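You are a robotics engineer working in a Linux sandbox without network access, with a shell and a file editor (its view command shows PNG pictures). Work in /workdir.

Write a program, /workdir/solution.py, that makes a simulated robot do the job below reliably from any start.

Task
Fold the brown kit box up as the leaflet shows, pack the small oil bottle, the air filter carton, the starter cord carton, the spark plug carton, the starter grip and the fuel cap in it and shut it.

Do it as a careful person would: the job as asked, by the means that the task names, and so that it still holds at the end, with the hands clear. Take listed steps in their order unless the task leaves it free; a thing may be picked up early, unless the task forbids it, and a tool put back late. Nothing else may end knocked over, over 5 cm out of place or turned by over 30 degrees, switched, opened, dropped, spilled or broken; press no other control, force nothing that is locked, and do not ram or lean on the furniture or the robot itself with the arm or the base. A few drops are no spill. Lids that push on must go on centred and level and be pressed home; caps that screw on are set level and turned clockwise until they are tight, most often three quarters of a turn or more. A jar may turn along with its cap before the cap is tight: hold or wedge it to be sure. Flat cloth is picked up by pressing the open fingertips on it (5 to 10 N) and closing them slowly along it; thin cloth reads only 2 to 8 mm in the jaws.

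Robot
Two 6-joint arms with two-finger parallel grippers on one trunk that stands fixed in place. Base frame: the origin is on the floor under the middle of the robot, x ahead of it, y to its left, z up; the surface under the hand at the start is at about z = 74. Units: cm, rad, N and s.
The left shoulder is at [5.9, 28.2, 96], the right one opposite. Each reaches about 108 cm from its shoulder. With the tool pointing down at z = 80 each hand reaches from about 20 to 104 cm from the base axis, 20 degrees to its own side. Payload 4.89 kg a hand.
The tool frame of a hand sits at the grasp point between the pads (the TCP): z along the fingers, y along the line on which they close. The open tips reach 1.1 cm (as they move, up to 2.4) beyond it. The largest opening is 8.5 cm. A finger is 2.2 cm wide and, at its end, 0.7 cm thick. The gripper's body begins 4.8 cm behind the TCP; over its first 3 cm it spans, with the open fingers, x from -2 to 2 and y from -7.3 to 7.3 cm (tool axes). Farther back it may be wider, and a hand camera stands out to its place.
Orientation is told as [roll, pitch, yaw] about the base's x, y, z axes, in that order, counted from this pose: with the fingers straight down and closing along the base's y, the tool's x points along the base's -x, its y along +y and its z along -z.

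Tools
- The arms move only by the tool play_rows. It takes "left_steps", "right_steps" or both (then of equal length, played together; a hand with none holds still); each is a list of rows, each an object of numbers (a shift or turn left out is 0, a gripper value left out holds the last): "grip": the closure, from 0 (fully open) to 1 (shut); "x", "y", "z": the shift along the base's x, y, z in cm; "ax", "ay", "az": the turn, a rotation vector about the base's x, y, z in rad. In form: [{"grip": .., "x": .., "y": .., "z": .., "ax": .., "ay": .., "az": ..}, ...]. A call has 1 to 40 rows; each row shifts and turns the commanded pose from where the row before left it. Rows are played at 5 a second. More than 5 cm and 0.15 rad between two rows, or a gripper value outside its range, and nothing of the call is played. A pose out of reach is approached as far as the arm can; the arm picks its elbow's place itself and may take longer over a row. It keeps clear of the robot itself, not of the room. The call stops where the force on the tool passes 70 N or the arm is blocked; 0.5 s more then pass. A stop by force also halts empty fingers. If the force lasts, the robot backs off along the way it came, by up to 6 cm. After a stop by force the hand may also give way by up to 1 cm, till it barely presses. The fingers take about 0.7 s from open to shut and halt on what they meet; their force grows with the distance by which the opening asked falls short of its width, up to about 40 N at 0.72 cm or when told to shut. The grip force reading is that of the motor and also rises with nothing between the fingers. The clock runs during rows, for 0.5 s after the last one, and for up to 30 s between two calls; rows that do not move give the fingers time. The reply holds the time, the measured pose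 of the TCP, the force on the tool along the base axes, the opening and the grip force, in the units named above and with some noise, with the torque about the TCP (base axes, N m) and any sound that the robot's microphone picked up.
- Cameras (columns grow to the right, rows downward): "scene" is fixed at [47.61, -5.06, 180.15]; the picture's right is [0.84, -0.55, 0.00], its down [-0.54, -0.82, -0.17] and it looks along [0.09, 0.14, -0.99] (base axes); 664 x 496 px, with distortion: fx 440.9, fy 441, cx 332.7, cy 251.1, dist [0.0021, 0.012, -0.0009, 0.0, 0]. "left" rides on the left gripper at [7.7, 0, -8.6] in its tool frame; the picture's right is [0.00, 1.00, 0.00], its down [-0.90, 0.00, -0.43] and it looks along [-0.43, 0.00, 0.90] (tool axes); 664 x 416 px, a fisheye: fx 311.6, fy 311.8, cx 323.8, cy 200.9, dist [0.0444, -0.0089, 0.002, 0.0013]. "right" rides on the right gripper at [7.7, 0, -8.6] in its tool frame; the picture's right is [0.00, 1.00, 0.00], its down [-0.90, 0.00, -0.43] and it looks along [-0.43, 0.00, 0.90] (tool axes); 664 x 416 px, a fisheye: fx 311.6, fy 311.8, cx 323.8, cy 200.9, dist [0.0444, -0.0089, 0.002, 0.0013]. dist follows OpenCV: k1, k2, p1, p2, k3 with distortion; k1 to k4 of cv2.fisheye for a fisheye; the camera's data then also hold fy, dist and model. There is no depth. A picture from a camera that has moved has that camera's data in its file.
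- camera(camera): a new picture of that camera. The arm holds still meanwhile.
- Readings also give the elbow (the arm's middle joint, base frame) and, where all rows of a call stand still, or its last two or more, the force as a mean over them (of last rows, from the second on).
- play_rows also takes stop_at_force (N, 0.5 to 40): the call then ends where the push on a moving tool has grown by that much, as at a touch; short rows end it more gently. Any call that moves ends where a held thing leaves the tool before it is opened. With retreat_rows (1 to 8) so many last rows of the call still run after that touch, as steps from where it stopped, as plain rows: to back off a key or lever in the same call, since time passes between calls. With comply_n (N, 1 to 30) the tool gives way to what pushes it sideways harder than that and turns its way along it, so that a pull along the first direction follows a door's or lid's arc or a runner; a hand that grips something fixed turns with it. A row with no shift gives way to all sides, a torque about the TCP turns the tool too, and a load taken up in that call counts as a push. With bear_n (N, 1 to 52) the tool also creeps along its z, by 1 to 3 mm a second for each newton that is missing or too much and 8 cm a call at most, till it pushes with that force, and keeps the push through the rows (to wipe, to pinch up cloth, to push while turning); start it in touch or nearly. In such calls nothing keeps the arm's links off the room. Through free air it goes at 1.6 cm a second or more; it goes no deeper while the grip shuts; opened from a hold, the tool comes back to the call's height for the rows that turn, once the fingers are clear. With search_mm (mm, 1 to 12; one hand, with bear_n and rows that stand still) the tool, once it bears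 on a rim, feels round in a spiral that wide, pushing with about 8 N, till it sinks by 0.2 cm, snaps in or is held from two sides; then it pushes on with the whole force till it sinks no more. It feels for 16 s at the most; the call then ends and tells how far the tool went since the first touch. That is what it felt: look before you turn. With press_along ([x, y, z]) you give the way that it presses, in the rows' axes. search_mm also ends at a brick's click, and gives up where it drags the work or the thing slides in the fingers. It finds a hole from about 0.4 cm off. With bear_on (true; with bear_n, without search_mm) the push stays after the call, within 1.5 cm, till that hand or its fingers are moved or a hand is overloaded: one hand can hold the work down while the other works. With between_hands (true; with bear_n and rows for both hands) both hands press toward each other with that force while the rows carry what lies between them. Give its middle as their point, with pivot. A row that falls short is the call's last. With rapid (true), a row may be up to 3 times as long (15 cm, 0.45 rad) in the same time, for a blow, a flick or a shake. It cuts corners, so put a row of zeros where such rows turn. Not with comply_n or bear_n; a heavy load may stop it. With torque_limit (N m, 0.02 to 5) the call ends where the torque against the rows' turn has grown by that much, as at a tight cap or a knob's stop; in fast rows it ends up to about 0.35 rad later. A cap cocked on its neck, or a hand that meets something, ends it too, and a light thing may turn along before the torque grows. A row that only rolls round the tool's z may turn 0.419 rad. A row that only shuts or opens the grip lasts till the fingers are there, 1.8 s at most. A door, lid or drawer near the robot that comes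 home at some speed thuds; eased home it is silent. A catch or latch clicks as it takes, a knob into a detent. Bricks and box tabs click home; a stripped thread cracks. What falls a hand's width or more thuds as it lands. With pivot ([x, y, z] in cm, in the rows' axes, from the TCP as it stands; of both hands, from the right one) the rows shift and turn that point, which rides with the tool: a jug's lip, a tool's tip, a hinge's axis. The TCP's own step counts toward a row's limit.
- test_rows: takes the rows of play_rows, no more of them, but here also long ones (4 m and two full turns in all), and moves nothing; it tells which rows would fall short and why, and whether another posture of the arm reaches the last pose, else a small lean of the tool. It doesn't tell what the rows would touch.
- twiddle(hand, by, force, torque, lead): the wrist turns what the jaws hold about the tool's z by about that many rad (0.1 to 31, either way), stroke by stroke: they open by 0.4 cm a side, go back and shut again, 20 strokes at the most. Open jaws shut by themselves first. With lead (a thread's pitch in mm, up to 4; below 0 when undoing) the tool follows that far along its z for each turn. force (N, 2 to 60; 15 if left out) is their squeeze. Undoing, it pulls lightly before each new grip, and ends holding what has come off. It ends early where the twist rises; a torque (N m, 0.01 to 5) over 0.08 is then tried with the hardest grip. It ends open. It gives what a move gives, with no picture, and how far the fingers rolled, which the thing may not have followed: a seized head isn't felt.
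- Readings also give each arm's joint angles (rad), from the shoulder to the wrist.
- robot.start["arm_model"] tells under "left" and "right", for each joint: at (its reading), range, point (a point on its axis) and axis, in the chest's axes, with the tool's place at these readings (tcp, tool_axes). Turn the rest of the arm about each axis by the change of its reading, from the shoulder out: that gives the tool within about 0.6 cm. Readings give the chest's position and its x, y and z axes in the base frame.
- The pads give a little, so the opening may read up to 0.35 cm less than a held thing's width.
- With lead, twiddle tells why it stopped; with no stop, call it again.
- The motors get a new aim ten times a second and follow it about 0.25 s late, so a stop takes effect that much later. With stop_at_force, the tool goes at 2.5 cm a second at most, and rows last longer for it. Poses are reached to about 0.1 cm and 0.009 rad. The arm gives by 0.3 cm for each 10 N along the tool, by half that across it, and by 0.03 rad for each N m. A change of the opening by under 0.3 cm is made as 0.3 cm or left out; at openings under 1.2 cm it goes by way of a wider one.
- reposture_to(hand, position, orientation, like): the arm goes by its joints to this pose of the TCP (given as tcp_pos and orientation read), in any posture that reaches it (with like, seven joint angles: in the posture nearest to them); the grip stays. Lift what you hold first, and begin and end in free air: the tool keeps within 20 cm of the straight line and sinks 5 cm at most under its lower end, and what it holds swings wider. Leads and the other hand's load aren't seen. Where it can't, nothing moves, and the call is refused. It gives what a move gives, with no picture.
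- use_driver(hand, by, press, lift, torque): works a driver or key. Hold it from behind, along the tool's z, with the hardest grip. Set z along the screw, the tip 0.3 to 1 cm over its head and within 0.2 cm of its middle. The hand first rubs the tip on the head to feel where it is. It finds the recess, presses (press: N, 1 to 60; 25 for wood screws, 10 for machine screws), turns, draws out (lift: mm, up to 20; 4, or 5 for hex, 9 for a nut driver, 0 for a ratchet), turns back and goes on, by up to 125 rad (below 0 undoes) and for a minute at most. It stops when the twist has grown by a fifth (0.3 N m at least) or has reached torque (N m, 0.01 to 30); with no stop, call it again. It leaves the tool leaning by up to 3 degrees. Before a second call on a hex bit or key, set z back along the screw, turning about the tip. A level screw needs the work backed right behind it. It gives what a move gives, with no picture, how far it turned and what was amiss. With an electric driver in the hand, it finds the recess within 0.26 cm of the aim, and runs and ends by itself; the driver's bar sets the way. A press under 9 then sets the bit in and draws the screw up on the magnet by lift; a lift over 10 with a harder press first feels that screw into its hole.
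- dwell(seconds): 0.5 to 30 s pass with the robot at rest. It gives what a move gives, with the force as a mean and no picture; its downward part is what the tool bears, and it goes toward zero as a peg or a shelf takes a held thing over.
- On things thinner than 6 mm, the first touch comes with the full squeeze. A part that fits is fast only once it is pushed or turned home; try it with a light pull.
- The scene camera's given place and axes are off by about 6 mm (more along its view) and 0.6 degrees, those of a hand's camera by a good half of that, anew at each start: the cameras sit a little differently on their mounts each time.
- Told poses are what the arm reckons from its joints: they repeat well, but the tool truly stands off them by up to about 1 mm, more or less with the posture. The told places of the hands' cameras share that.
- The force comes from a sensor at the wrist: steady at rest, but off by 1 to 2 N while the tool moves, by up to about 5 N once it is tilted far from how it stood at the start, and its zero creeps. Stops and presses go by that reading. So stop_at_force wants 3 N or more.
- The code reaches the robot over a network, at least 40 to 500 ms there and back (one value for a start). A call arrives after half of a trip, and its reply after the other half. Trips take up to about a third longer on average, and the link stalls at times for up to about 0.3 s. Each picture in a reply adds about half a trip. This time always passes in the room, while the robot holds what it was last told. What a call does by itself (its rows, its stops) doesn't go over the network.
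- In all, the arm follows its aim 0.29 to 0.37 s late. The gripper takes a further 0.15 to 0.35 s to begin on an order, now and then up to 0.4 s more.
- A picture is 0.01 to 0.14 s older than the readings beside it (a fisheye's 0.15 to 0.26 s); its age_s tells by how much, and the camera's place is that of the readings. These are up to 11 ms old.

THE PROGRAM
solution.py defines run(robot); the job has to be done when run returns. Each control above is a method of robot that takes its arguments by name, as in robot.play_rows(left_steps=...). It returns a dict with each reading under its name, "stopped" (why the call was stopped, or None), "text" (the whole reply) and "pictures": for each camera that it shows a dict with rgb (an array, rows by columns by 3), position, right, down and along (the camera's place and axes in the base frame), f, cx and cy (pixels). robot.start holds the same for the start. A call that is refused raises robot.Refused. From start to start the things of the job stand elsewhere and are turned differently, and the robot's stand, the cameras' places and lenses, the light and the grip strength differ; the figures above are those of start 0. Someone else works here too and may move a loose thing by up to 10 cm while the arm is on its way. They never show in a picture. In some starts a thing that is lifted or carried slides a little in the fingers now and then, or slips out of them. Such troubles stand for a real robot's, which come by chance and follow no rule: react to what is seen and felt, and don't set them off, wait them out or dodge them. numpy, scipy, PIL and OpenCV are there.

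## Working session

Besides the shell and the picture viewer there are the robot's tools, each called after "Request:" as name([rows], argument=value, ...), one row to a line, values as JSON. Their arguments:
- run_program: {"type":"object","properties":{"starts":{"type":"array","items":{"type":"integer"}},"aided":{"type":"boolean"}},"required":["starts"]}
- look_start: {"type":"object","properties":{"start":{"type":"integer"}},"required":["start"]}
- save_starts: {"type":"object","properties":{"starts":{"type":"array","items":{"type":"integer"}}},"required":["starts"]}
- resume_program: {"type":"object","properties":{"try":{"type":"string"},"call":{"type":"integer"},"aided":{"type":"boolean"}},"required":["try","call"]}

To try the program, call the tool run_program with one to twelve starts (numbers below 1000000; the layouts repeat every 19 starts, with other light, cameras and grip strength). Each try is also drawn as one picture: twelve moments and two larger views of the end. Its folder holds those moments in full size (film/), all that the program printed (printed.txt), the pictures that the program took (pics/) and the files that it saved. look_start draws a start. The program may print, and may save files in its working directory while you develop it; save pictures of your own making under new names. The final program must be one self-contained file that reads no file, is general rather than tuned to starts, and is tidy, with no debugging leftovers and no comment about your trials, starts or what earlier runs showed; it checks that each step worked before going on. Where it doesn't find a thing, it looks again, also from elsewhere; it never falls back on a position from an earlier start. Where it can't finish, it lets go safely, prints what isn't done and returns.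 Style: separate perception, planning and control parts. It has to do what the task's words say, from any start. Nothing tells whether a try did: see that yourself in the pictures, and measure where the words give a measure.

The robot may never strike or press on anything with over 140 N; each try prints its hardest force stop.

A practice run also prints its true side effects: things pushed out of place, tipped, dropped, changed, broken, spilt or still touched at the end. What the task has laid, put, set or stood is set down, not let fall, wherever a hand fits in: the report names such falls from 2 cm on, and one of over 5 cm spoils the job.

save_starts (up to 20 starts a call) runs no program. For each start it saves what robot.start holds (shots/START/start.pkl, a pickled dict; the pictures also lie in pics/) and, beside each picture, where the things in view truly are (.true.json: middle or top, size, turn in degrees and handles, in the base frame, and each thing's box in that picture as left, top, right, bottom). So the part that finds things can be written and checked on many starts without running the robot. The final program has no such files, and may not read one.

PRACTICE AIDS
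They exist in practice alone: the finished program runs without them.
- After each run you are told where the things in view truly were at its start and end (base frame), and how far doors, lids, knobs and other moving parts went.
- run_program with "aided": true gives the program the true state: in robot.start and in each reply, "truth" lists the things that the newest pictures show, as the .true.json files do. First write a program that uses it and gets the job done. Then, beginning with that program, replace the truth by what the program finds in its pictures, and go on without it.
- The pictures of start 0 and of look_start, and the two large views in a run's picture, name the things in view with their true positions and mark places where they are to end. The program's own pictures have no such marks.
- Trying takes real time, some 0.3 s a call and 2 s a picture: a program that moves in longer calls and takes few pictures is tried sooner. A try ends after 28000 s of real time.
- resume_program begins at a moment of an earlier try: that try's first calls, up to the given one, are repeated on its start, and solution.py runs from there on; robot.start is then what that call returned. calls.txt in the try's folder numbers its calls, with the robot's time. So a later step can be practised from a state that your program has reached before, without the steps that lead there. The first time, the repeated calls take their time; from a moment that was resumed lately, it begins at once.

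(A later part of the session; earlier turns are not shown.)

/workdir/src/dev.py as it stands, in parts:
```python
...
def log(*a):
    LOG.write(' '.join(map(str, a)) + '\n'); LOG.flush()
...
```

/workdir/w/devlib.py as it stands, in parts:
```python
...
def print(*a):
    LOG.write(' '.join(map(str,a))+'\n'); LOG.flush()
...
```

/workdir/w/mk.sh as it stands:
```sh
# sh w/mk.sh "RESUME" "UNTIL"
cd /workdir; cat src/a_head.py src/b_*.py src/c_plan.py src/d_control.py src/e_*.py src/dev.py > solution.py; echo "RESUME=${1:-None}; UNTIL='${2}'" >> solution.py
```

```bash
cd /workdir && cat src/b_see2.py
```

```text
# ----------------------------------------------------------------------------
# Perception: the parts
# ----------------------------------------------------------------------------

def block(left, right, near, far):
    return np.array([(left, near), (right, near), (right, far), (left, far)], float)


def disc(radius):
    angles = np.arange(0, 360, 20)
    return radius * np.c_[cosd(angles), sind(angles)]


@dataclass(frozen=True, eq=False)
class Part:
    """A part as it lies on the table.

    `patches` are the convex pieces that show its colour, each with its lowest
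    and highest level. The jaws take it across its width, `grasp` from its middle.
    A match counts from `fair` on.
    """
    name: str
    length: float
    width: float
    height: float
    colour: str
    patches: tuple
    grasp: float = 0.0
    fair: float = 0.7

    @property
    def round(self):
        return self.length == self.width


def carton(name, length, width, height, colour):
    return Part(name, length, width, height, colour, ((block(-length / 2, length / 2, -width / 2, width / 2), 0.0, height),))


BOTTLE = Part('oil bottle', 8.0, 3.6, 2.1, 'white', ((block(-3.35, 1.45, -1.35, 1.35), 2.1, 2.1),), -0.7, 0.78)
FILTER = carton('air filter carton', 5.8, 4.2, 2.0, 'blue')
CORD = carton('starter cord carton', 6.6, 3.0, 2.0, 'green')
PLUG = carton('spark plug carton', 8.0, 2.2, 2.2, 'yellow')
GRIP = Part('starter grip', 6.2, 3.0, 1.8, 'black', (
    (np.array([(-3.1, 1.48), (3.1, 1.48), (3.1, 0.35), (0.95, 0.0), (-0.95, 0.0), (-3.1, 0.35)]), 0.1, 1.7),
    (np.array([(-0.95, 0.0), (0.95, 0.0), (0.68, -1.48), (-0.68, -1.48)]), 0.1, 1.7)), 0.0, 0.75)
CAP = Part('fuel cap', 4.1, 4.1, 2.1, 'red', ((disc(2.03), 0.0, 1.6),))
PARTS = (BOTTLE, FILTER, CORD, PLUG, GRIP, CAP)


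@dataclass(frozen=True)
class Found:
    """Where a part was seen, and how well its shape matched (0 to 1)."""
    x: float
    y: float
    heading: float
    match: float

    @property
    def xy(self):
        return np.array([self.x, self.y])


def colour_mask(levels, seen, colour):
    """Which pixels have a colour; `levels` are log colours in which the table is grey."""
    red, green, blue = np.moveaxis(levels, -1, 0)
    masks = {'blue': (blue - red > 0.36) & (blue - green > 0.12),
             'green': (green - red > 0.14) & (2 * green - red - blue > 0.16),
             'yellow': (green - blue > 0.4) & (red - green < 0.42 * (green - blue)) & (red > green - 0.1),
             'red': (red - green > 0.55) & (red - blue > 0.45)}
    if colour != 'black':
        return masks[colour] & seen
    brightest = levels.max(-1)
    return (brightest < np.percentile(brightest[seen], 72) - 0.55) & (abs(blue - red - 0.2) < 0.32) & (green - red < 0.25) & seen


def brush(radius):
    return cv2.getStructuringElement(cv2.MORPH_ELLIPSE, (2 * int(round(radius)) + 1,) * 2)


def filled(mask, largest):
    """The mask's blobs up to a size, each grown to its convex hull."""
    result = np.zeros_like(mask)
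    for contour in cv2.findContours(mask, cv2.RETR_EXTERNAL, cv2.CHAIN_APPROX_SIMPLE)[0]:
        hull = cv2.convexHull(contour)
        if cv2.contourArea(hull) < largest:
            cv2.fillConvexPoly(result, hull, 1)
    return result


class ShapeMatcher:
    """Matches a part's silhouette to the blobs of its colour in one view."""

    def __init__(self, view, part, low, high, step, floor):
        self.part, self.low, self.step, self.floor = part, np.array(low, float), step, floor
        self.eye = view.place - TABLE_Z * W
        rgb, self.seen = view.sample(view.rgb, level_grid(low, high, step, floor + part.height))
        self.levels = np.log(cv2.GaussianBlur(rgb, (0, 0), 0.1 / step) + 6) - view.camera.tint
        self.mask = self._blobs() if self.seen.any() else self.seen.astype(np.uint8)

    def _blobs(self):
        mask = colour_mask(self.levels, self.seen, self.part.colour).astype(np.uint8)
        mask = cv2.morphologyEx(mask, cv2.MORPH_OPEN, brush(0.1 / self.step))
        if self.part.colour == 'black':
            return cv2.morphologyEx(mask, cv2.MORPH_CLOSE, brush(0.35 / self.step))
        return filled(cv2.morphologyEx(mask, cv2.MORPH_CLOSE, brush(0.6 / self.step)), 90 / self.step ** 2)

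    def matches(self):
        areas = [cv2.contourArea(np.float32(corners)) for corners, _, _ in self.part.patches]
        own_middle = np.average([corners.mean(0) for corners, _, _ in self.part.patches], axis=0, weights=areas)
        _, _, stats, middles = cv2.connectedComponentsWithStats(self.mask)
        sizes = stats[:, cv2.CC_STAT_AREA] * self.step ** 2 / sum(areas)
        return [self._settle(self.low + middle * self.step, own_middle) for middle, size in zip(middles[1:], sizes[1:]) if 0.45 < size < 2.6]

    def _settle(self, middle, own_middle):
        """The best match near a blob's middle, with the part lying either way round."""
        def start(angle):
            return np.r_[middle - turn(W, angle)[:2, :2] @ own_middle, angle]

        angle = max(range(0, 1 if self.part.round else 360, 12), key=lambda angle: self._score(start(angle)))
        return max((self._climb(start(angle + half)) for half in (0, 180)), key=lambda found: found.match)

    def _climb(self, place):
        best = self._score(place)
        moves = np.vstack([np.diag([1, 1, 14.0]), -np.diag([1, 1, 14.0])])
        for size in (0.5, 0.25, 0.12, 0.06):
            while True:
                score, index = max((self._score(place + size * move), index) for index, move in enumerate(moves))
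                if score <= best + 1e-4:
                    break
                best, place = score, place + size * moves[index]
        return Found(*place, best)

    def _cells(self, place, points, level):
        """Where points of the part, at a height, show in the grid that lies level with its top."""
        placed = points @ turn(W, place[2])[:2, :2].T + place[:2] - self.eye[:2]
        drop = self.eye[2] - self.floor
        return (self.eye[:2] + placed * (drop - self.part.height) / (drop - level) - self.low) / self.step

    def _score(self, place):
        """Shared over joint area of the part's silhouette and the mask round it."""
        reach = int(6.0 / self.step)
        corner = np.round((place[:2] - self.low) / self.step).astype(int) - reach
        if corner.min() < 0 or (corner + 2 * reach > self.mask.shape[::-1]).any():
            return 0.0
        shape = np.zeros((8 * reach, 8 * reach), np.uint8)
        for corners, bottom, top in self.part.patches:
            cells = (np.vstack([self._cells(place, corners, level) for level in (bottom, top)]) - corner) * 4 + 1.5
            cv2.fillConvexPoly(shape, cv2.convexHull(np.round(cells * 8).astype(np.int32)), 255, shift=3)
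        shape = cv2.resize(shape, (2 * reach, 2 * reach), interpolation=cv2.INTER_AREA) / 255.0
        size = 2 * int(0.9 / self.step) + 1
        window = np.s_[corner[1]:corner[1] + 2 * reach, corner[0]:corner[0] + 2 * reach]
        mask = self.mask[window] * cv2.dilate((shape > 0).astype(np.uint8), np.ones((size, size), np.uint8))
        return float(np.minimum(shape, mask).sum() / np.maximum(shape, mask).sum())


def spots(left, right, near, far):
    x, y = np.meshgrid(np.linspace(left, right, 1 + round((right - left) / 0.3)), np.linspace(near, far, 1 + round((far - near) / 0.3)))
    return np.c_[x.ravel(), y.ravel()]


class BottleMatcher(ShapeMatcher):
    """Matches the bottle's pattern: a label that is dark in blue light within a white rim, and a cap that is dark in red light."""
    RED, BLUE = 0, 2
    PATTERN = (  # spots, their height, their shade and the colour in which it shows
        (np.vstack([spots(-3.1, 1.2, y, y) for y in (-1.1, 0.0, 1.1)] + [spots(x, x, -1.1, 1.1) for x in (-3.1, 1.2)]), 2.1, -1.0, BLUE),
        (np.vstack([spots(-3.3, 1.4, y, y) for y in (-1.58, 1.58)]), 2.1, 1.0, BLUE),
        (np.vstack([spots(x, x, -1.3, 1.3) for x in (-3.62, 1.72)]), 2.1, 1.0, BLUE),
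        (spots(3.05, 3.65, -0.5, 0.5), 1.3, -1.0, RED),
        (np.vstack([spots(3.0, 4.2, y, y) for y in (-1.5, 1.5)] + [spots(4.7, 4.7, -1.2, 1.2)]), 1.3, 0.3, RED))

    def _blobs(self):
        blue = np.where(self.seen, self.levels[..., 2], np.median(self.levels[self.seen, 2])).astype(np.float32)
        around = cv2.morphologyEx(blue, cv2.MORPH_CLOSE, np.ones((int(4.2 / self.step) | 1,) * 2, np.uint8))
        return cv2.morphologyEx((around - cv2.GaussianBlur(blue, (0, 0), 0.3 / self.step) > 0.5).astype(np.uint8), cv2.MORPH_OPEN, brush(0.65 / self.step))

    def _score(self, place):
        """The correlation of the picture with the pattern, each of whose regions counts alike; less where no cap stands out."""
        regions = [(*self._cells(place, points, level).T[::-1], np.full(len(points), colour)) for points, level, _, colour in self.PATTERN]
        levels = [ndimage.map_coordinates(self.levels, region, order=1) for region in regions]
        weights = np.concatenate([ndimage.map_coordinates(self.seen, region[:2], order=0) / len(region[0]) for region in regions])
        if weights.sum() < 0.94 * len(regions):
            return 0.0
        shades = np.concatenate([np.full(len(points), shade) for points, _, shade, _ in self.PATTERN])
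        spread = np.cov(np.exp(np.concatenate(levels)), shades, aweights=weights)
        capped = np.interp(np.median(levels[-1]) - np.median(levels[-2]), [0.1, 0.35], [0.65, 1.0])
        return float(capped * spread[0, 1] / np.sqrt(spread[0, 0] * spread[1, 1] + 1e-9))


def find_part(views, part, low, high, step, floor=0.0):
    """The best supported match of a part between two corners, or None. In the box, among its neighbours, less will do."""
    matcher, fair = BottleMatcher if part is BOTTLE else ShapeMatcher, part.fair - (0.12 if floor else 0.0)
    matches = [found for view in views for found in matcher(view, part, np.subtract(low, 6.5), np.add(high, 6.5), step, floor).matches()
               if found.match > fair]

    def backing(found):
        return sum((other.match - fair) ** 2 for other in matches if np.linalg.norm(other.xy - found.xy) < 2.0) + 0.01 * found.match

    return max(matches, key=backing, default=None)
```

```bash
cd /workdir && ls w | tr '\n' ' '; python -c "import pyflakes" ; python -c "import pycodestyle"; python --version
```

```text
b1.py b2.py b3.py cam.py data.py devlib.py e1.py e2.py e3.py e4.py e5.py e6.py e7.py ed.py f1.py f2.py f3.py f4.py f5.py fake.py fake2.py g1.py g2.py g3.py h1.py h2.py kin.py lay.py leaf007.png leaf009.png leaf011.png leaf013.png leaf016.png lg.sh lib1.py m1.png m2.png meta.py mk.sh mont.py off.py p1.py p2.py p3.py p4.py r.png rect.py s5.py starts.txt sum.sh t.py top.py Python 3.13.15Traceback (most recent call last):
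  File "<string>", line 1, in <module>
    import pyflakes
ModuleNotFoundError: No module named 'pyflakes'
Traceback (most recent call last):
  File "<string>", line 1, in <module>
    import pycodestyle
ModuleNotFoundError: No module named 'pycodestyle'
```

View /workdir/w/leaf011.png

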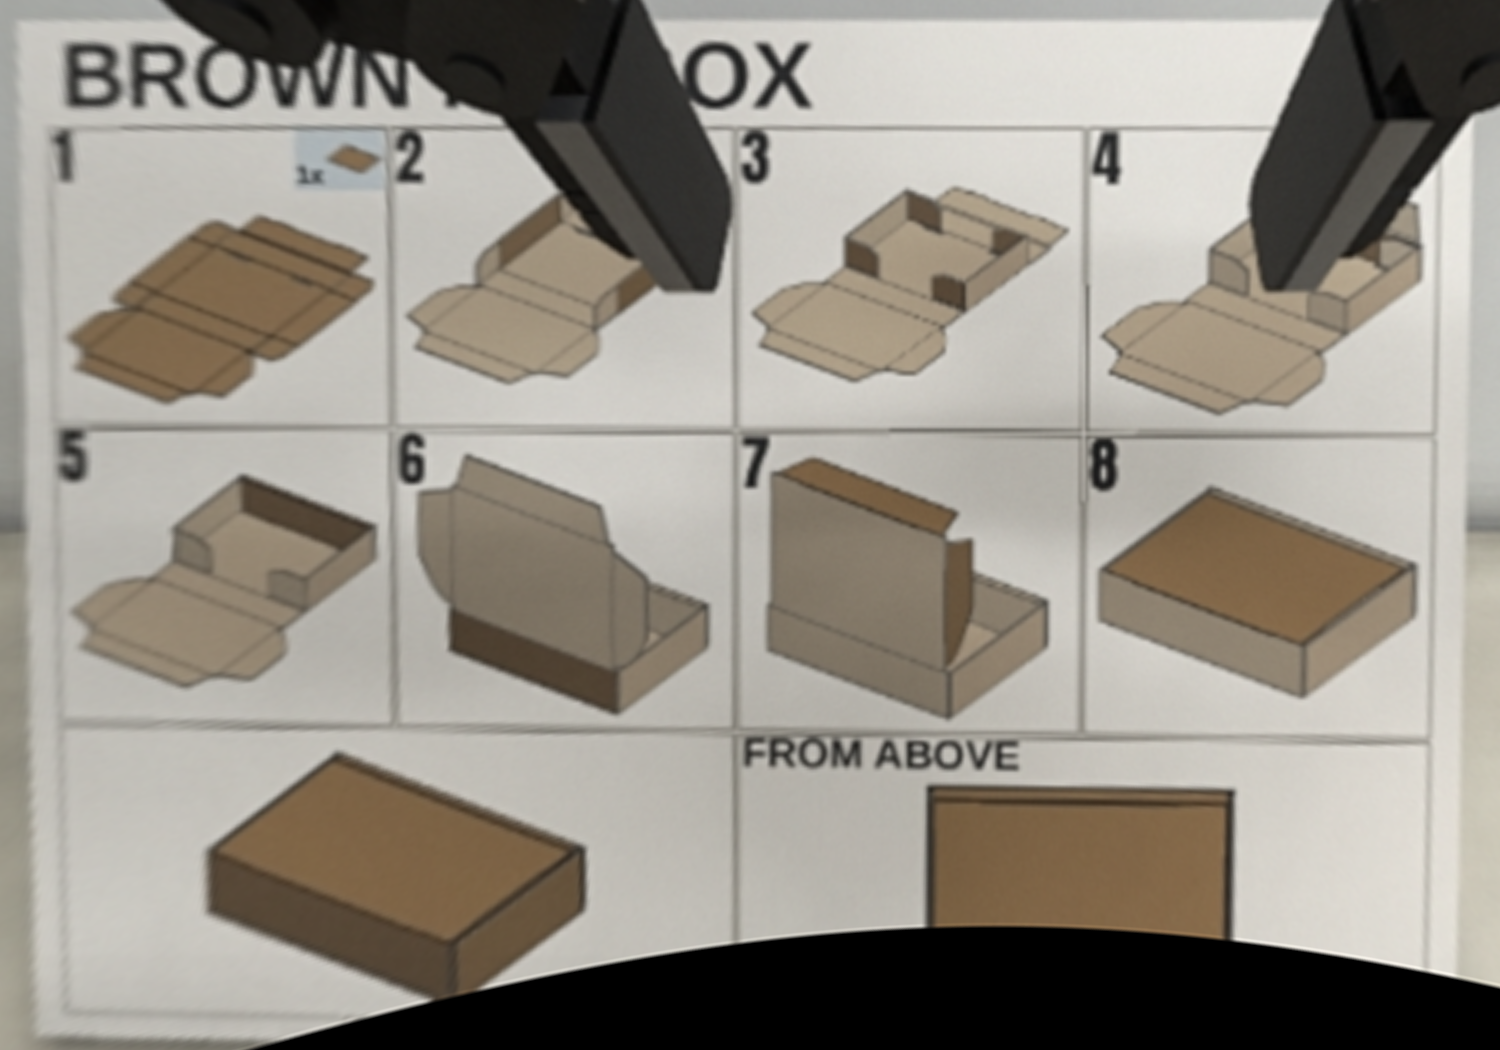

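```bash
cd /workdir && cat w/meta.py | head -40; cat > w/dist.py <<'E'
import pickle,glob,sys,numpy as np,re
def load(f):
    out=[]
    with open(f,'rb') as h:
        while True:
            try: m=pickle.load(h); m.pop('png'); out.append(m)
            except EOFError: return out
names=['small oil bottle','air filter carton','starter cord carton','spark plug carton','starter grip','fuel cap','brown kit box']
for d in sorted(sum([glob.glob(f'runs/{a}_*') for a in sys.argv[1:]],[])):
    M=load(d+'/meta.pkl'); last={}; ev=[]; held=None
    L=open(d+'/log.txt').read()
    inh=re.findall(r'#(\d+) [^\n]*\n>> inhand (.*?) \[(.*?)\] planned (\S+) tilt (\S+)',L)
    heldat={(int(n),nm.replace('oil bottle','small oil bottle')) for n,nm,*_ in inh}
    skip=set()
    for m in M:
        for n in names:
            t=m['truth'].get(n)
            if not t: continue
            c=np.array(t['centre'])
            if (m['n'],n) in heldat: skip.add(n); last[n]=c; continue
            if n in last and np.linalg.norm(c-last[n])>1.0:
                if n in skip: skip.discard(n)
                elif not(n==names[-1] and m['step']=='square_blank'): ev.append(f"{n.split()[-2]}@{m['step']}#{m['n']}:{np.linalg.norm(c-last[n]):.1f}")
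            last[n]=c
    sl=[f"{nm.split()[-2]}:{v.split()}/{p}/t{t}" for n,nm,v,p,t in inh if abs(float(v.split()[0])-float(p))>0.35 or float(t)>3]
    print(d[5:],ev,sl)
E
python w/dist.py 045 046 051
```

```text
import pickle,glob,os,sys,types,numpy as np,cv2
def sol():
    src=''.join(open('/workdir/src/'+f).read() for f in sorted(os.listdir('/workdir/src')) if f[1]=='_')
    m=types.ModuleType('sol'); sys.modules['sol']=m; exec(src,m.__dict__); return m
m=sol(); np.set_printoptions(precision=2,suppress=True,linewidth=200)
def metas(pat):
    for d in sorted(glob.glob('/workdir/runs/'+pat)):
        if not os.path.exists(d+'/meta.pkl'): continue
        f=open(d+'/meta.pkl','rb')
        while True:
            try: k=pickle.load(f)
            except EOFError: break
            k['run']=os.path.basename(d); yield k
def rgb(k): return cv2.imdecode(k['png'],1)
def view(k):
    c=m.Camera(); c.mount,c.tint=k['mount'],k['tint']; return m.View({**k['pic'],'rgb':rgb(k)},c)
def frame(k): return m.BoxFrame(*k['frame'])
def tframe(k): b=k['truth']['brown kit box']; return m.BoxFrame(b['centre'][0],b['centre'][1],b['yaw']+90)
def ang(k): return {(''.join(w[0] for w in n.split()) if ' ' in n else n):round(t['now']) for n,t in k['truth'].items() if 'now' in t}
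def grid(ims,n,f='/workdir/w/r.png',s=1):
    ims=[cv2.resize(i,None,fx=s,fy=s,interpolation=cv2.INTER_AREA) for i in ims]
    while len(ims)%n: ims.append(ims[0]*0)
    cv2.imwrite(f,np.vstack([np.hstack(ims[k:k+n]) for k in range(0,len(ims),n)])[:,:,::-1])
_card={}
def view(k):
    c=m.Camera(); c.mount,c.tint=k['mount'],k['tint']; c.card_warmth=k.get('card') or _card.get((k['run'],k['hand']),0); return m.View({**k['pic'],'rgb':rgb(k)},c)
045_start0 [] []
045_start1 [] []
045_start11 [] []
045_start13 [] []
045_start15 [] []
045_start17 [] ["plug:['-0.', '0.03', '1.85']/-0.0/t4"]
045_start2 [] []
045_start4 ['fuel@crease_lid#131:6.8'] []
045_start5 ['cord@pack#164:9.0'] []
045_start6 [] []
045_start7 [] ["oil:['-0.95', '0.05', '1.7']/0.7/t0"]
045_start9 [] []
046_start21 ['fuel@pack#219:9.5'] []
046_start22 [] []
046_start26 [] []
046_start27 [] []
046_start28 ['oil@gather#36:10.5'] []
046_start29 [] []
046_start31 [] []
046_start33 ['filter@pack#147:7.8'] []
046_start35 [] []
046_start36 ['plug@gather#41:2.5'] []
046_start37 ['fuel@pack#200:7.1'] []
046_start47 ['oil@gather#37:10.5', 'starter@pack#204:6.2'] []
051_start19 [] []
051_start20 [] []
051_start23 [] []
051_start24 [] []
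051_start25 [] []
051_start30 ['starter@clear_working_area#44:5.7'] []
051_start31 [] []
051_start32 ['cord@pack#168:9.4'] []
051_start33 [] []
051_start34 [] []
051_start36 ['plug@gather#42:5.4'] []
051_start39 [] []
```

```bash
cd /workdir && sh w/mk.sh && cat w/sum.sh
```

```text
# sh w/sum.sh RUN PATTERN WIDTH
date +%T; for d in /workdir/runs/$1_*; do echo "## $(basename $d)"; grep -E "${2:-^(==|>>)}" $d/log.txt | cut -c1-${3:-200}; done
```

Request:
run_program(starts=[24,40,41,43,45,46,48,50,52,54,56,60], aided=true)

```text
start 24: the program ran to its end; ended at 615 s after 267 calls; force stops 0; side effects: none; picture: runs/052_start24/film.png
truly, at the start (base frame, cm): brown kit box middle [54.6, 2.2, 74.1], turned 167.0 degrees; small oil bottle middle [42.4, -40.8, 75.0], turned -146.0 degrees; brown kit box inside top [54.6, 2.0, 74.3], turned 167.0 degrees; air filter carton middle [58.6, 30.6, 75.0], turned -59.0 degrees; starter cord carton middle [73.0, 26.2, 75.0], turned 52.0 degrees; spark plug carton middle [39.4, 35.7, 75.1], turned 80.0 degrees; starter grip middle [62.6, -35.5, 74.9], turned 147.0 degrees; fuel cap middle [71.4, -33.5, 75.0], turned 179.0 degrees; brown kit box inner wall middle [58.4, 18.2, 74.1], turned to -0.0 degrees (shut 90.0, open 0.0); brown kit box wall top middle [57.8, 15.4, 74.1], turned to -0.0 degrees (shut 90.0, open 0.0); brown kit box front wall middle [57.1, 12.6, 74.1], turned to -0.0 degrees (shut 90.0, open 0.0); brown kit box left lid wing middle [61.6, -21.3, 74.1], turned to 0.0 degrees (shut 90.0, open 0.0); brown kit box right front ear middle [44.3, 15.7, 74.1], turned to -0.0 degrees (shut 90.0, open 0.0); brown kit box left front ear middle [70.0, 9.6, 74.1], turned to -0.0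 degrees (shut 90.0, open 0.0); brown kit box lid flap middle [47.6, -27.7, 74.1], turned to 0.0 degrees (shut 90.0, open 0.0); brown kit box left back ear middle [65.0, -11.2, 74.1], turned to 0.0 degrees (shut 90.0, open 0.0)
truly, at the end (base frame, cm): brown kit box middle [48.2, 2.4, 74.1], turned 180.0 degrees; brown kit box wall top middle [48.3, 10.2, 79.3], turned to 89.8 degrees (shut 90.0, open 0.0); brown kit box lid middle [48.2, 1.9, 79.1], turned to 90.6 degrees (shut 90.0, open 0.0); brown kit box lid flap middle [48.3, 9.5, 76.9], turned to 89.6 degrees (shut 90.0, open 0.0); brown kit box inner wall middle [48.3, 9.8, 76.7], turned to 89.4 degrees (shut 90.0, open 0.0); brown kit box front wall middle [48.3, 10.6, 76.7], turned to 89.4 degrees (shut 90.0, open 0.0); brown kit box back wall middle [48.2, -5.8, 76.7], turned to 90.1 degrees (shut 90.0, open 0.0); brown kit box left side middle [58.9, 2.3, 76.7], turned to 89.3 degrees (shut 90.0, open 0.0); brown kit box right side middle [37.5, 2.4, 76.7], turned to 89.3 degrees (shut 90.0, open 0.0); box leaflet middle [85.3, -2.9, 87.3], turned -90.0 degrees
truly, parts that move: brown kit box inner wall turns from 90 (shut) to 0 (open) degrees: -0 at the start, -0 to 109.4 on the way, 89.4 at the end; brown kit box wall top turns from 90 (shut) to 0 (open) degrees: -0 at the start, -0 to 97.7 on the way, 89.8 at the end; brown kit box front wall turns from 90 (shut) to 0 (open) degrees: -0 at the start, -0.1 to 90.5 on the way, 89.4 at the end; brown kit box left lid wing turns from 90 (shut) to 0 (open) degrees: 0 at the start, 0 to 165.3 on the way, 95.3 at the end; brown kit box right front ear turns from 90 (shut) to 0 (open) degrees: -0 at the start, -54.4 to 157 on the way, 89.6 at the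 end; brown kit box left front ear turns from 90 (shut) to 0 (open) degrees: -0 at the start, -54.9 to 160.8 on the way, 89.6 at the end; brown kit box lid flap turns from 90 (shut) to 0 (open) degrees: 0 at the start, 0 to 123.6 on the way, 89.6 at the end; brown kit box left back ear turns from 90 (shut) to 0 (open) degrees: 0 at the start, -54.9 to 158.7 on the way, 89.7 at the end
The box is folded, packed and shut.

start 40: the program ran to its end; ended at 581 s after 244 calls; force stops 0; side effects: none; picture: runs/052_start40/film.png
truly, at the start (base frame, cm): brown kit box middle [66.2, 12.3, 74.1], turned 145.0 degrees; small oil bottle middle [70.7, -21.9, 75.0], turned 117.0 degrees; brown kit box inside top [66.1, 12.1, 74.3], turned 145.0 degrees; air filter carton middle [79.7, 44.1, 75.0], turned -143.0 degrees; starter cord carton middle [58.0, 36.5, 75.0], turned -25.0 degrees; spark plug carton middle [50.0, 48.6, 75.1], turned -77.0 degrees; starter grip middle [91.0, -29.2, 74.9], turned -140.0 degrees; fuel cap middle [76.5, -33.9, 75.0], turned 28.0 degrees; brown kit box lid middle [54.3, -5.0, 74.1], turned to 0.0 degrees (shut 90.0, open 0.0); brown kit box lid flap middle [48.8, -13.0, 74.1], turned to 0.0 degrees (shut 90.0, open 0.0); brown kit box left lid wing middle [64.1, -12.1, 74.1], turned to 0.0 degrees (shut 90.0, open 0.0); brown kit box right front ear middle [61.4, 28.6, 74.1], turned to -0.0 degrees (shut 90.0, open 0.0); brown kit box back wall middle [60.1, 3.4, 74.1], turned to -0.0 degrees (shut 90.0, open 0.0); brown kit box right lid wing middle [44.1, 1.7, 74.1], turned to 0.0 degrees (shut 90.0, open 0.0); brown kit box left back ear middle [71.0, -4.0, 74.1], turned to 0.0 degrees (shut 90.0,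 open 0.0); brown kit box inner wall middle [75.5, 25.8, 74.1], turned to -0.0 degrees (shut 90.0, open 0.0)
truly, at the end (base frame, cm): brown kit box wall top middle [58.6, 16.2, 79.2], turned to 90.6 degrees (shut 90.0, open 0.0); brown kit box lid middle [58.2, 7.7, 79.3], turned to 92.0 degrees (shut 90.0, open 0.0); brown kit box lid flap middle [58.5, 15.4, 77.3], turned to 87.6 degrees (shut 90.0, open 0.0); brown kit box front wall middle [58.6, 16.6, 76.7], turned to 89.4 degrees (shut 90.0, open 0.0); brown kit box inner wall middle [58.6, 15.8, 76.7], turned to 88.6 degrees (shut 90.0, open 0.0); brown kit box back wall middle [57.8, 0.1, 76.7], turned to 87.5 degrees (shut 90.0, open 0.0); brown kit box right lid wing middle [48.3, 8.5, 77.4], turned to 97.8 degrees (shut 90.0, open 0.0); brown kit box right side middle [47.5, 8.9, 76.7], turned to 89.3 degrees (shut 90.0, open 0.0); brown kit box left side middle [68.9, 7.9, 76.7], turned to 89.3 degrees (shut 90.0, open 0.0); brown kit box right back ear middle [50.0, 0.9, 76.7], turned to 89.4 degrees (shut 90.0, open 0.0)
truly, parts that move: brown kit box lid turns from 90 (shut) to 0 (open) degrees: 0 at the start, -0.3 to 92 on the way, 92 at the end; brown kit box lid flap turns from 90 (shut) to 0 (open) degrees: 0 at the start, 0 to 123.8 on the way, 87.6 at the end; brown kit box left lid wing turns from 90 (shut) to 0 (open) degrees: 0 at the start, 0 to 165.2 on the way, 95.4 at the end; brown kit box right front ear turns from 90 (shut) to 0 (open) degrees: -0 at the start, -39.4 to 159.1 on the way, 89.6 at the end; brown kit box back wall turns from 90 (shut) to 0 (open) degrees: -0 at the start, -0.1 to 90.5 on the way, 87.5 at the end; brown kit box right lid wing turns from 90 (shut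) to 0 (open) degrees: 0 at the start, 0 to 169.8 on the way, 97.8 at the end; brown kit box left back ear turns from 90 (shut) to 0 (open) degrees: 0 at the start, -52.2 to 157 on the way, 89.4 at the end; brown kit box inner wall turns from 90 (shut) to 0 (open) degrees: -0 at the start, -0 to 108.9 on the way, 88.6 at the end
The box is folded, packed and shut.

start 41: the program ran to its end; ended at 650 s after 232 calls; force stops 0; side effects: none; picture: runs/052_start41/film.png
truly, at the start (base frame, cm): brown kit box middle [63.8, 0.4, 74.1], turned 175.0 degrees; small oil bottle middle [67.3, -43.8, 75.0], turned -121.0 degrees; brown kit box inside top [63.8, 0.2, 74.3], turned 175.0 degrees; air filter carton middle [61.5, 29.9, 75.0], turned -140.0 degrees; starter cord carton middle [76.8, 22.8, 75.0], turned 122.0 degrees; spark plug carton middle [50.1, 30.6, 75.1], turned 68.0 degrees; starter grip middle [83.0, -34.8, 74.9], turned 67.0 degrees; fuel cap middle [51.3, -42.6, 75.0], turned -44.0 degrees; brown kit box right front ear middle [51.6, 12.3, 74.1], turned to -0.0 degrees (shut 90.0, open 0.0); brown kit box wall top middle [65.0, 14.0, 74.1], turned to -0.0 degrees (shut 90.0, open 0.0); brown kit box front wall middle [64.7, 11.1, 74.1], turned to -0.0 degrees (shut 90.0, open 0.0); brown kit box inner wall middle [65.2, 16.8, 74.1], turned to -0.0 degrees (shut 90.0, open 0.0); brown kit box right side middle [50.6, 1.6, 74.1], turned to 0.0 degrees (shut 90.0, open 0.0); brown kit box right lid wing middle [49.8, -19.7, 74.1], turned to 0.0 degrees (shut 90.0, open 0.0); brown kit box lid middle [61.9, -20.4, 74.1], turned to 0.0 degrees (shut 90.0, open 0.0); brown kit box right back ear middle [49.7, -9.1, 74.1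], turned to 0.0 degrees (shut 90.0, open 0.0)
truly, at the end (base frame, cm): brown kit box middle [58.5, 0.5, 74.1], turned 179.0 degrees; brown kit box wall top middle [58.7, 8.3, 79.2], turned to 91.2 degrees (shut 90.0, open 0.0); brown kit box lid middle [58.5, -0.2, 79.3], turned to 91.8 degrees (shut 90.0, open 0.0); brown kit box lid flap middle [58.7, 7.5, 77.3], turned to 87.8 degrees (shut 90.0, open 0.0); brown kit box front wall middle [58.7, 8.7, 76.7], turned to 89.4 degrees (shut 90.0, open 0.0); brown kit box inner wall middle [58.7, 8.0, 76.7], turned to 88.0 degrees (shut 90.0, open 0.0); brown kit box back wall middle [58.4, -7.8, 76.7], turned to 87.5 degrees (shut 90.0, open 0.0); brown kit box right lid wing middle [48.6, 0.3, 77.4], turned to 98.5 degrees (shut 90.0, open 0.0); brown kit box right side middle [47.9, 0.7, 76.7], turned to 89.4 degrees (shut 90.0, open 0.0); brown kit box left side middle [69.2, 0.3, 76.7], turned to 90.0 degrees (shut 90.0, open 0.0); box leaflet middle [96.6, 6.5, 87.3], turned -106.0 degrees
truly, parts that move: brown kit box right front ear turns from 90 (shut) to 0 (open) degrees: -0 at the start, -47.9 to 159 on the way, 89.6 at the end; brown kit box wall top turns from 90 (shut) to 0 (open) degrees: -0 at the start, -0 to 97.4 on the way, 91.2 at the end; brown kit box front wall turns from 90 (shut) to 0 (open) degrees: -0 at the start, -0 to 90.5 on the way, 89.4 at the end; brown kit box inner wall turns from 90 (shut) to 0 (open) degrees: -0 at the start, -0.7 to 108.8 on the way, 88 at the end; brown kit box right side turns from 90 (shut) to 0 (open) degrees: 0 at the start, 0 to 151.9 on the way, 89.4 at the end; brown kit box right lid wing turns from 90 (shut) to 0 (open) degrees: 0 at the start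, 0 to 170.6 on the way, 98.5 at the end; brown kit box lid turns from 90 (shut) to 0 (open) degrees: 0 at the start, -0.3 to 91.8 on the way, 91.8 at the end; brown kit box right back ear turns from 90 (shut) to 0 (open) degrees: 0 at the start, -47.8 to 158.6 on the way, 89.4 at the end
The box is folded, packed and shut.

start 43: the program ran to its end; ended at 559 s after 232 calls; force stops 0; side effects: none; picture: runs/052_start43/film.png
truly, at the start (base frame, cm): brown kit box middle [54.6, 2.2, 74.1], turned 167.0 degrees; small oil bottle middle [42.4, -40.8, 75.0], turned -146.0 degrees; brown kit box inside top [54.6, 2.0, 74.3], turned 167.0 degrees; air filter carton middle [58.6, 30.6, 75.0], turned -59.0 degrees; starter cord carton middle [73.0, 26.2, 75.0], turned 52.0 degrees; spark plug carton middle [39.4, 35.7, 75.1], turned 80.0 degrees; starter grip middle [62.6, -35.5, 74.9], turned 147.0 degrees; fuel cap middle [71.4, -33.5, 75.0], turned 179.0 degrees; brown kit box left lid wing middle [61.6, -21.3, 74.1], turned to 0.0 degrees (shut 90.0, open 0.0); brown kit box inner wall middle [58.4, 18.2, 74.1], turned to -0.0 degrees (shut 90.0, open 0.0); brown kit box lid middle [49.8, -18.2, 74.1], turned to 0.0 degrees (shut 90.0, open 0.0); brown kit box wall top middle [57.8, 15.4, 74.1], turned to -0.0 degrees (shut 90.0, open 0.0); brown kit box lid flap middle [47.6, -27.7, 74.1], turned to 0.0 degrees (shut 90.0, open 0.0); brown kit box front wall middle [57.1, 12.6, 74.1], turned to -0.0 degrees (shut 90.0, open 0.0); brown kit box left back ear middle [65.0, -11.2, 74.1], turned to 0.0 degrees (shut 90.0, open 0.0); brown kit box back wall middle [52.2, -8.2, 74.1], turned to -0.0 degrees (shut 90.0, open 0.0)
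truly, at the end (base frame, cm): brown kit box wall top middle [48.8, 10.5, 79.2], turned to 90.7 degrees (shut 90.0, open 0.0); brown kit box lid middle [48.6, 2.0, 79.3], turned to 92.1 degrees (shut 90.0, open 0.0); brown kit box lid flap middle [48.7, 9.7, 77.2], turned to 87.5 degrees (shut 90.0, open 0.0); brown kit box front wall middle [48.8, 10.9, 76.7], turned to 89.4 degrees (shut 90.0, open 0.0); brown kit box inner wall middle [48.7, 10.1, 76.7], turned to 88.5 degrees (shut 90.0, open 0.0); brown kit box back wall middle [48.4, -5.6, 76.7], turned to 87.5 degrees (shut 90.0, open 0.0); brown kit box right lid wing middle [38.7, 2.5, 77.4], turned to 99.2 degrees (shut 90.0, open 0.0); brown kit box left side middle [59.2, 2.4, 76.7], turned to 89.3 degrees (shut 90.0, open 0.0); brown kit box right side middle [37.9, 2.9, 76.7], turned to 89.3 degrees (shut 90.0, open 0.0); box leaflet middle [85.3, -2.9, 87.3], turned -90.0 degrees
truly, parts that move: brown kit box left lid wing turns from 90 (shut) to 0 (open) degrees: 0 at the start, 0 to 165.3 on the way, 95.4 at the end; brown kit box inner wall turns from 90 (shut) to 0 (open) degrees: -0 at the start, -0 to 109.4 on the way, 88.5 at the end; brown kit box lid turns from 90 (shut) to 0 (open) degrees: 0 at the start, -0.4 to 92.1 on the way, 92.1 at the end; brown kit box wall top turns from 90 (shut) to 0 (open) degrees: -0 at the start, -0 to 97.5 on the way, 90.7 at the end; brown kit box lid flap turns from 90 (shut) to 0 (open) degrees: 0 at the start, 0 to 120.2 on the way, 87.5 at the end; brown kit box front wall turns from 90 (shut) to 0 (open) degrees: -0 at the start, -0 to 90.4 on the way, 89.4 at the end; brown kit box left back ear turns from 90 (shut) to 0 (open) degrees: 0 at the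 start, -53.2 to 159.6 on the way, 89.4 at the end; brown kit box back wall turns from 90 (shut) to 0 (open) degrees: -0 at the start, -0.1 to 90.5 on the way, 87.5 at the end
The box is folded, packed and shut.

start 45: the program ran to its end; ended at 672 s after 284 calls; force stops 0; side effects: none; picture: runs/052_start45/film.png
truly, at the start (base frame, cm): brown kit box middle [59.9, 16.8, 74.1], turned 160.0 degrees; small oil bottle middle [47.8, -20.8, 75.0], turned 26.0 degrees; brown kit box inside top [59.8, 16.7, 74.3], turned 160.0 degrees; air filter carton middle [45.1, 41.6, 75.0], turned 171.0 degrees; starter cord carton middle [64.2, 43.1, 75.0], turned 100.0 degrees; spark plug carton middle [63.1, 56.3, 75.1], turned 55.0 degrees; starter grip middle [50.8, -29.6, 74.9], turned 27.0 degrees; fuel cap middle [64.1, -21.2, 75.0], turned 122.0 degrees; brown kit box lid flap middle [49.5, -12.0, 74.1], turned to 0.0 degrees (shut 90.0, open 0.0); brown kit box lid middle [52.8, -2.9, 74.1], turned to 0.0 degrees (shut 90.0, open 0.0); brown kit box left lid wing middle [64.1, -7.3, 74.1], turned to 0.0 degrees (shut 90.0, open 0.0); brown kit box inner wall middle [65.4, 32.3, 74.1], turned to -0.0 degrees (shut 90.0, open 0.0); brown kit box wall top middle [64.4, 29.7, 74.1], turned to -0.0 degrees (shut 90.0, open 0.0); brown kit box right front ear middle [51.0, 31.4, 74.1], turned to -0.0 degrees (shut 90.0, open 0.0); brown kit box front wall middle [63.5, 26.9, 74.1], turned to -0.0 degrees (shut 90.0, open 0.0); brown kit box right lid wing middle [41.2, 0.9, 74.1], turned to 0.0 degrees (shut 90.0, open 0.0)
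truly, at the end (base frame, cm): brown kit box wall top middle [52.5, 15.2, 79.3], turned to 89.7 degrees (shut 90.0, open 0.0); brown kit box lid middle [52.7, 6.9, 79.1], turned to 90.6 degrees (shut 90.0, open 0.0); brown kit box lid flap middle [52.5, 14.5, 76.9], turned to 89.6 degrees (shut 90.0, open 0.0); brown kit box inner wall middle [52.5, 14.8, 76.7], turned to 89.5 degrees (shut 90.0, open 0.0); brown kit box front wall middle [52.5, 15.5, 76.7], turned to 89.4 degrees (shut 90.0, open 0.0); brown kit box back wall middle [52.8, -0.8, 76.7], turned to 90.2 degrees (shut 90.0, open 0.0); brown kit box right lid wing middle [42.8, 6.9, 77.2], turned to 99.3 degrees (shut 90.0, open 0.0); brown kit box right side middle [42.0, 7.1, 76.7], turned to 89.3 degrees (shut 90.0, open 0.0); brown kit box left side middle [63.3, 7.6, 76.7], turned to 89.3 degrees (shut 90.0, open 0.0); box leaflet middle [90.9, 5.9, 87.3], turned -83.0 degrees
truly, parts that move: brown kit box lid flap turns from 90 (shut) to 0 (open) degrees: 0 at the start, 0 to 124.7 on the way, 89.6 at the end; brown kit box lid turns from 90 (shut) to 0 (open) degrees: 0 at the start, -0.3 to 90.6 on the way, 90.6 at the end; brown kit box left lid wing turns from 90 (shut) to 0 (open) degrees: 0 at the start, 0 to 165.9 on the way, 95.8 at the end; brown kit box inner wall turns from 90 (shut) to 0 (open) degrees: -0 at the start, -0 to 109 on the way, 89.5 at the end; brown kit box wall top turns from 90 (shut) to 0 (open) degrees: -0 at the start, -0.3 to 97.7 on the way, 89.7 at the end; brown kit box right front ear turns from 90 (shut) to 0 (open) degrees: -0 at the start, -57.5 to 157.3 on the way, 89.6 at the end; brown kit box front wall turns from 90 (shut) to 0 (open) degrees: -0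 at the start, -0.1 to 90.4 on the way, 89.4 at the end; brown kit box right lid wing turns from 90 (shut) to 0 (open) degrees: 0 at the start, 0 to 172 on the way, 99.3 at the end
The box is folded, packed and shut.

start 46: the program ran to its end; ended at 607 s after 267 calls; force stops 0; side effects: none; picture: runs/052_start46/film.png
truly, at the start (base frame, cm): brown kit box middle [69.1, 8.6, 74.1], turned 175.0 degrees; small oil bottle middle [78.0, -36.3, 75.0], turned -96.0 degrees; brown kit box inside top [69.1, 8.4, 74.3], turned 175.0 degrees; air filter carton middle [82.7, 39.7, 75.0], turned 70.0 degrees; starter cord carton middle [55.5, 41.2, 75.0], turned 100.0 degrees; spark plug carton middle [59.0, 33.1, 75.1], turned -10.0 degrees; starter grip middle [84.4, -32.3, 74.9], turned -78.0 degrees; fuel cap middle [57.5, -28.2, 75.0], turned 150.0 degrees; brown kit box right front ear middle [56.8, 20.4, 74.1], turned to -0.0 degrees (shut 90.0, open 0.0); brown kit box wall top middle [70.2, 22.1, 74.1], turned to -0.0 degrees (shut 90.0, open 0.0); brown kit box inner wall middle [70.4, 25.0, 74.1], turned to -0.0 degrees (shut 90.0, open 0.0); brown kit box front wall middle [70.0, 19.2, 74.1], turned to -0.0 degrees (shut 90.0, open 0.0); brown kit box right side middle [55.9, 9.6, 74.1], turned to 0.0 degrees (shut 90.0, open 0.0); brown kit box right lid wing middle [55.2, -11.6, 74.1], turned to 0.0 degrees (shut 90.0, open 0.0); brown kit box lid flap middle [66.5, -22.0, 74.1], turned to 0.0 degrees (shut 90.0, open 0.0); brown kit box lid middle [67.3, -12.3, 74.1], turned to 0.0 degrees (shut 90.0, open 0.0)
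truly, at the end (base frame, cm): brown kit box wall top middle [57.6, 16.1, 79.3], turned to 89.8 degrees (shut 90.0, open 0.0); brown kit box lid middle [57.8, 7.7, 79.3], turned to 90.0 degrees (shut 90.0, open 0.0); brown kit box lid flap middle [57.6, 15.3, 77.1], turned to 90.2 degrees (shut 90.0, open 0.0); brown kit box inner wall middle [57.6, 15.7, 76.7], turned to 89.4 degrees (shut 90.0, open 0.0); brown kit box front wall middle [57.5, 16.4, 76.7], turned to 89.4 degrees (shut 90.0, open 0.0); brown kit box back wall middle [58.0, 0.0, 76.7], turned to 90.0 degrees (shut 90.0, open 0.0); brown kit box right lid wing middle [47.8, 7.8, 77.3], turned to 97.4 degrees (shut 90.0, open 0.0); brown kit box right side middle [47.1, 7.9, 76.7], turned to 89.2 degrees (shut 90.0, open 0.0); brown kit box left side middle [68.4, 8.5, 76.7], turned to 89.2 degrees (shut 90.0, open 0.0); box leaflet middle [97.8, -0.8, 87.3], turned -103.0 degrees
truly, parts that move: brown kit box right front ear turns from 90 (shut) to 0 (open) degrees: -0 at the start, -47.8 to 158 on the way, 89.6 at the end; brown kit box wall top turns from 90 (shut) to 0 (open) degrees: -0 at the start, -0 to 97.6 on the way, 89.8 at the end; brown kit box inner wall turns from 90 (shut) to 0 (open) degrees: -0 at the start, -0 to 109.9 on the way, 89.4 at the end; brown kit box front wall turns from 90 (shut) to 0 (open) degrees: -0 at the start, -0.1 to 90.5 on the way, 89.4 at the end; brown kit box right side turns from 90 (shut) to 0 (open) degrees: 0 at the start, 0 to 151.9 on the way, 89.2 at the end; brown kit box right lid wing turns from 90 (shut) to 0 (open) degrees: 0 at the start, 0 to 169.3 on the way, 97.4 at the end; brown kit box lid flap turns from 90 (shut) to 0 (open) degrees: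 0 at the start, 0 to 119.8 on the way, 90.2 at the end; brown kit box lid turns from 90 (shut) to 0 (open) degrees: 0 at the start, -0.4 to 90 on the way, 90 at the end
The box is folded, packed and shut.

start 48: the program ran to its end; ended at 707 s after 302 calls; force stops 0; side effects: none; picture: runs/052_start48/film.png
truly, at the start (base frame, cm): brown kit box middle [62.2, 14.7, 74.1], turned 153.0 degrees; small oil bottle middle [58.9, -26.6, 75.0], turned -137.0 degrees; brown kit box inside top [62.2, 14.6, 74.3], turned 153.0 degrees; air filter carton middle [57.0, 41.1, 75.0], turned -179.0 degrees; starter cord carton middle [60.6, 48.9, 75.0], turned 172.0 degrees; spark plug carton middle [78.2, 40.0, 75.1], turned 133.0 degrees; starter grip middle [74.5, -9.3, 74.9], turned 175.0 degrees; fuel cap middle [70.9, -41.7, 75.0], turned -156.0 degrees; brown kit box right front ear middle [55.3, 30.3, 74.1], turned to -0.0 degrees (shut 90.0, open 0.0); brown kit box inner wall middle [69.6, 29.5, 74.1], turned to -0.0 degrees (shut 90.0, open 0.0); brown kit box wall top middle [68.4, 26.9, 74.1], turned to -0.0 degrees (shut 90.0, open 0.0); brown kit box front wall middle [67.1, 24.3, 74.1], turned to -0.0 degrees (shut 90.0, open 0.0); brown kit box lid flap middle [48.5, -12.7, 74.1], turned to 0.0 degrees (shut 90.0, open 0.0); brown kit box right side middle [50.4, 20.7, 74.1], turned to 0.0 degrees (shut 90.0, open 0.0); brown kit box left lid wing middle [63.6, -9.7, 74.1], turned to 0.0 degrees (shut 90.0, open 0.0); brown kit box lid middle [52.9, -4.0, 74.1], turned to -0.0 degrees (shut 90.0, open 0.0)
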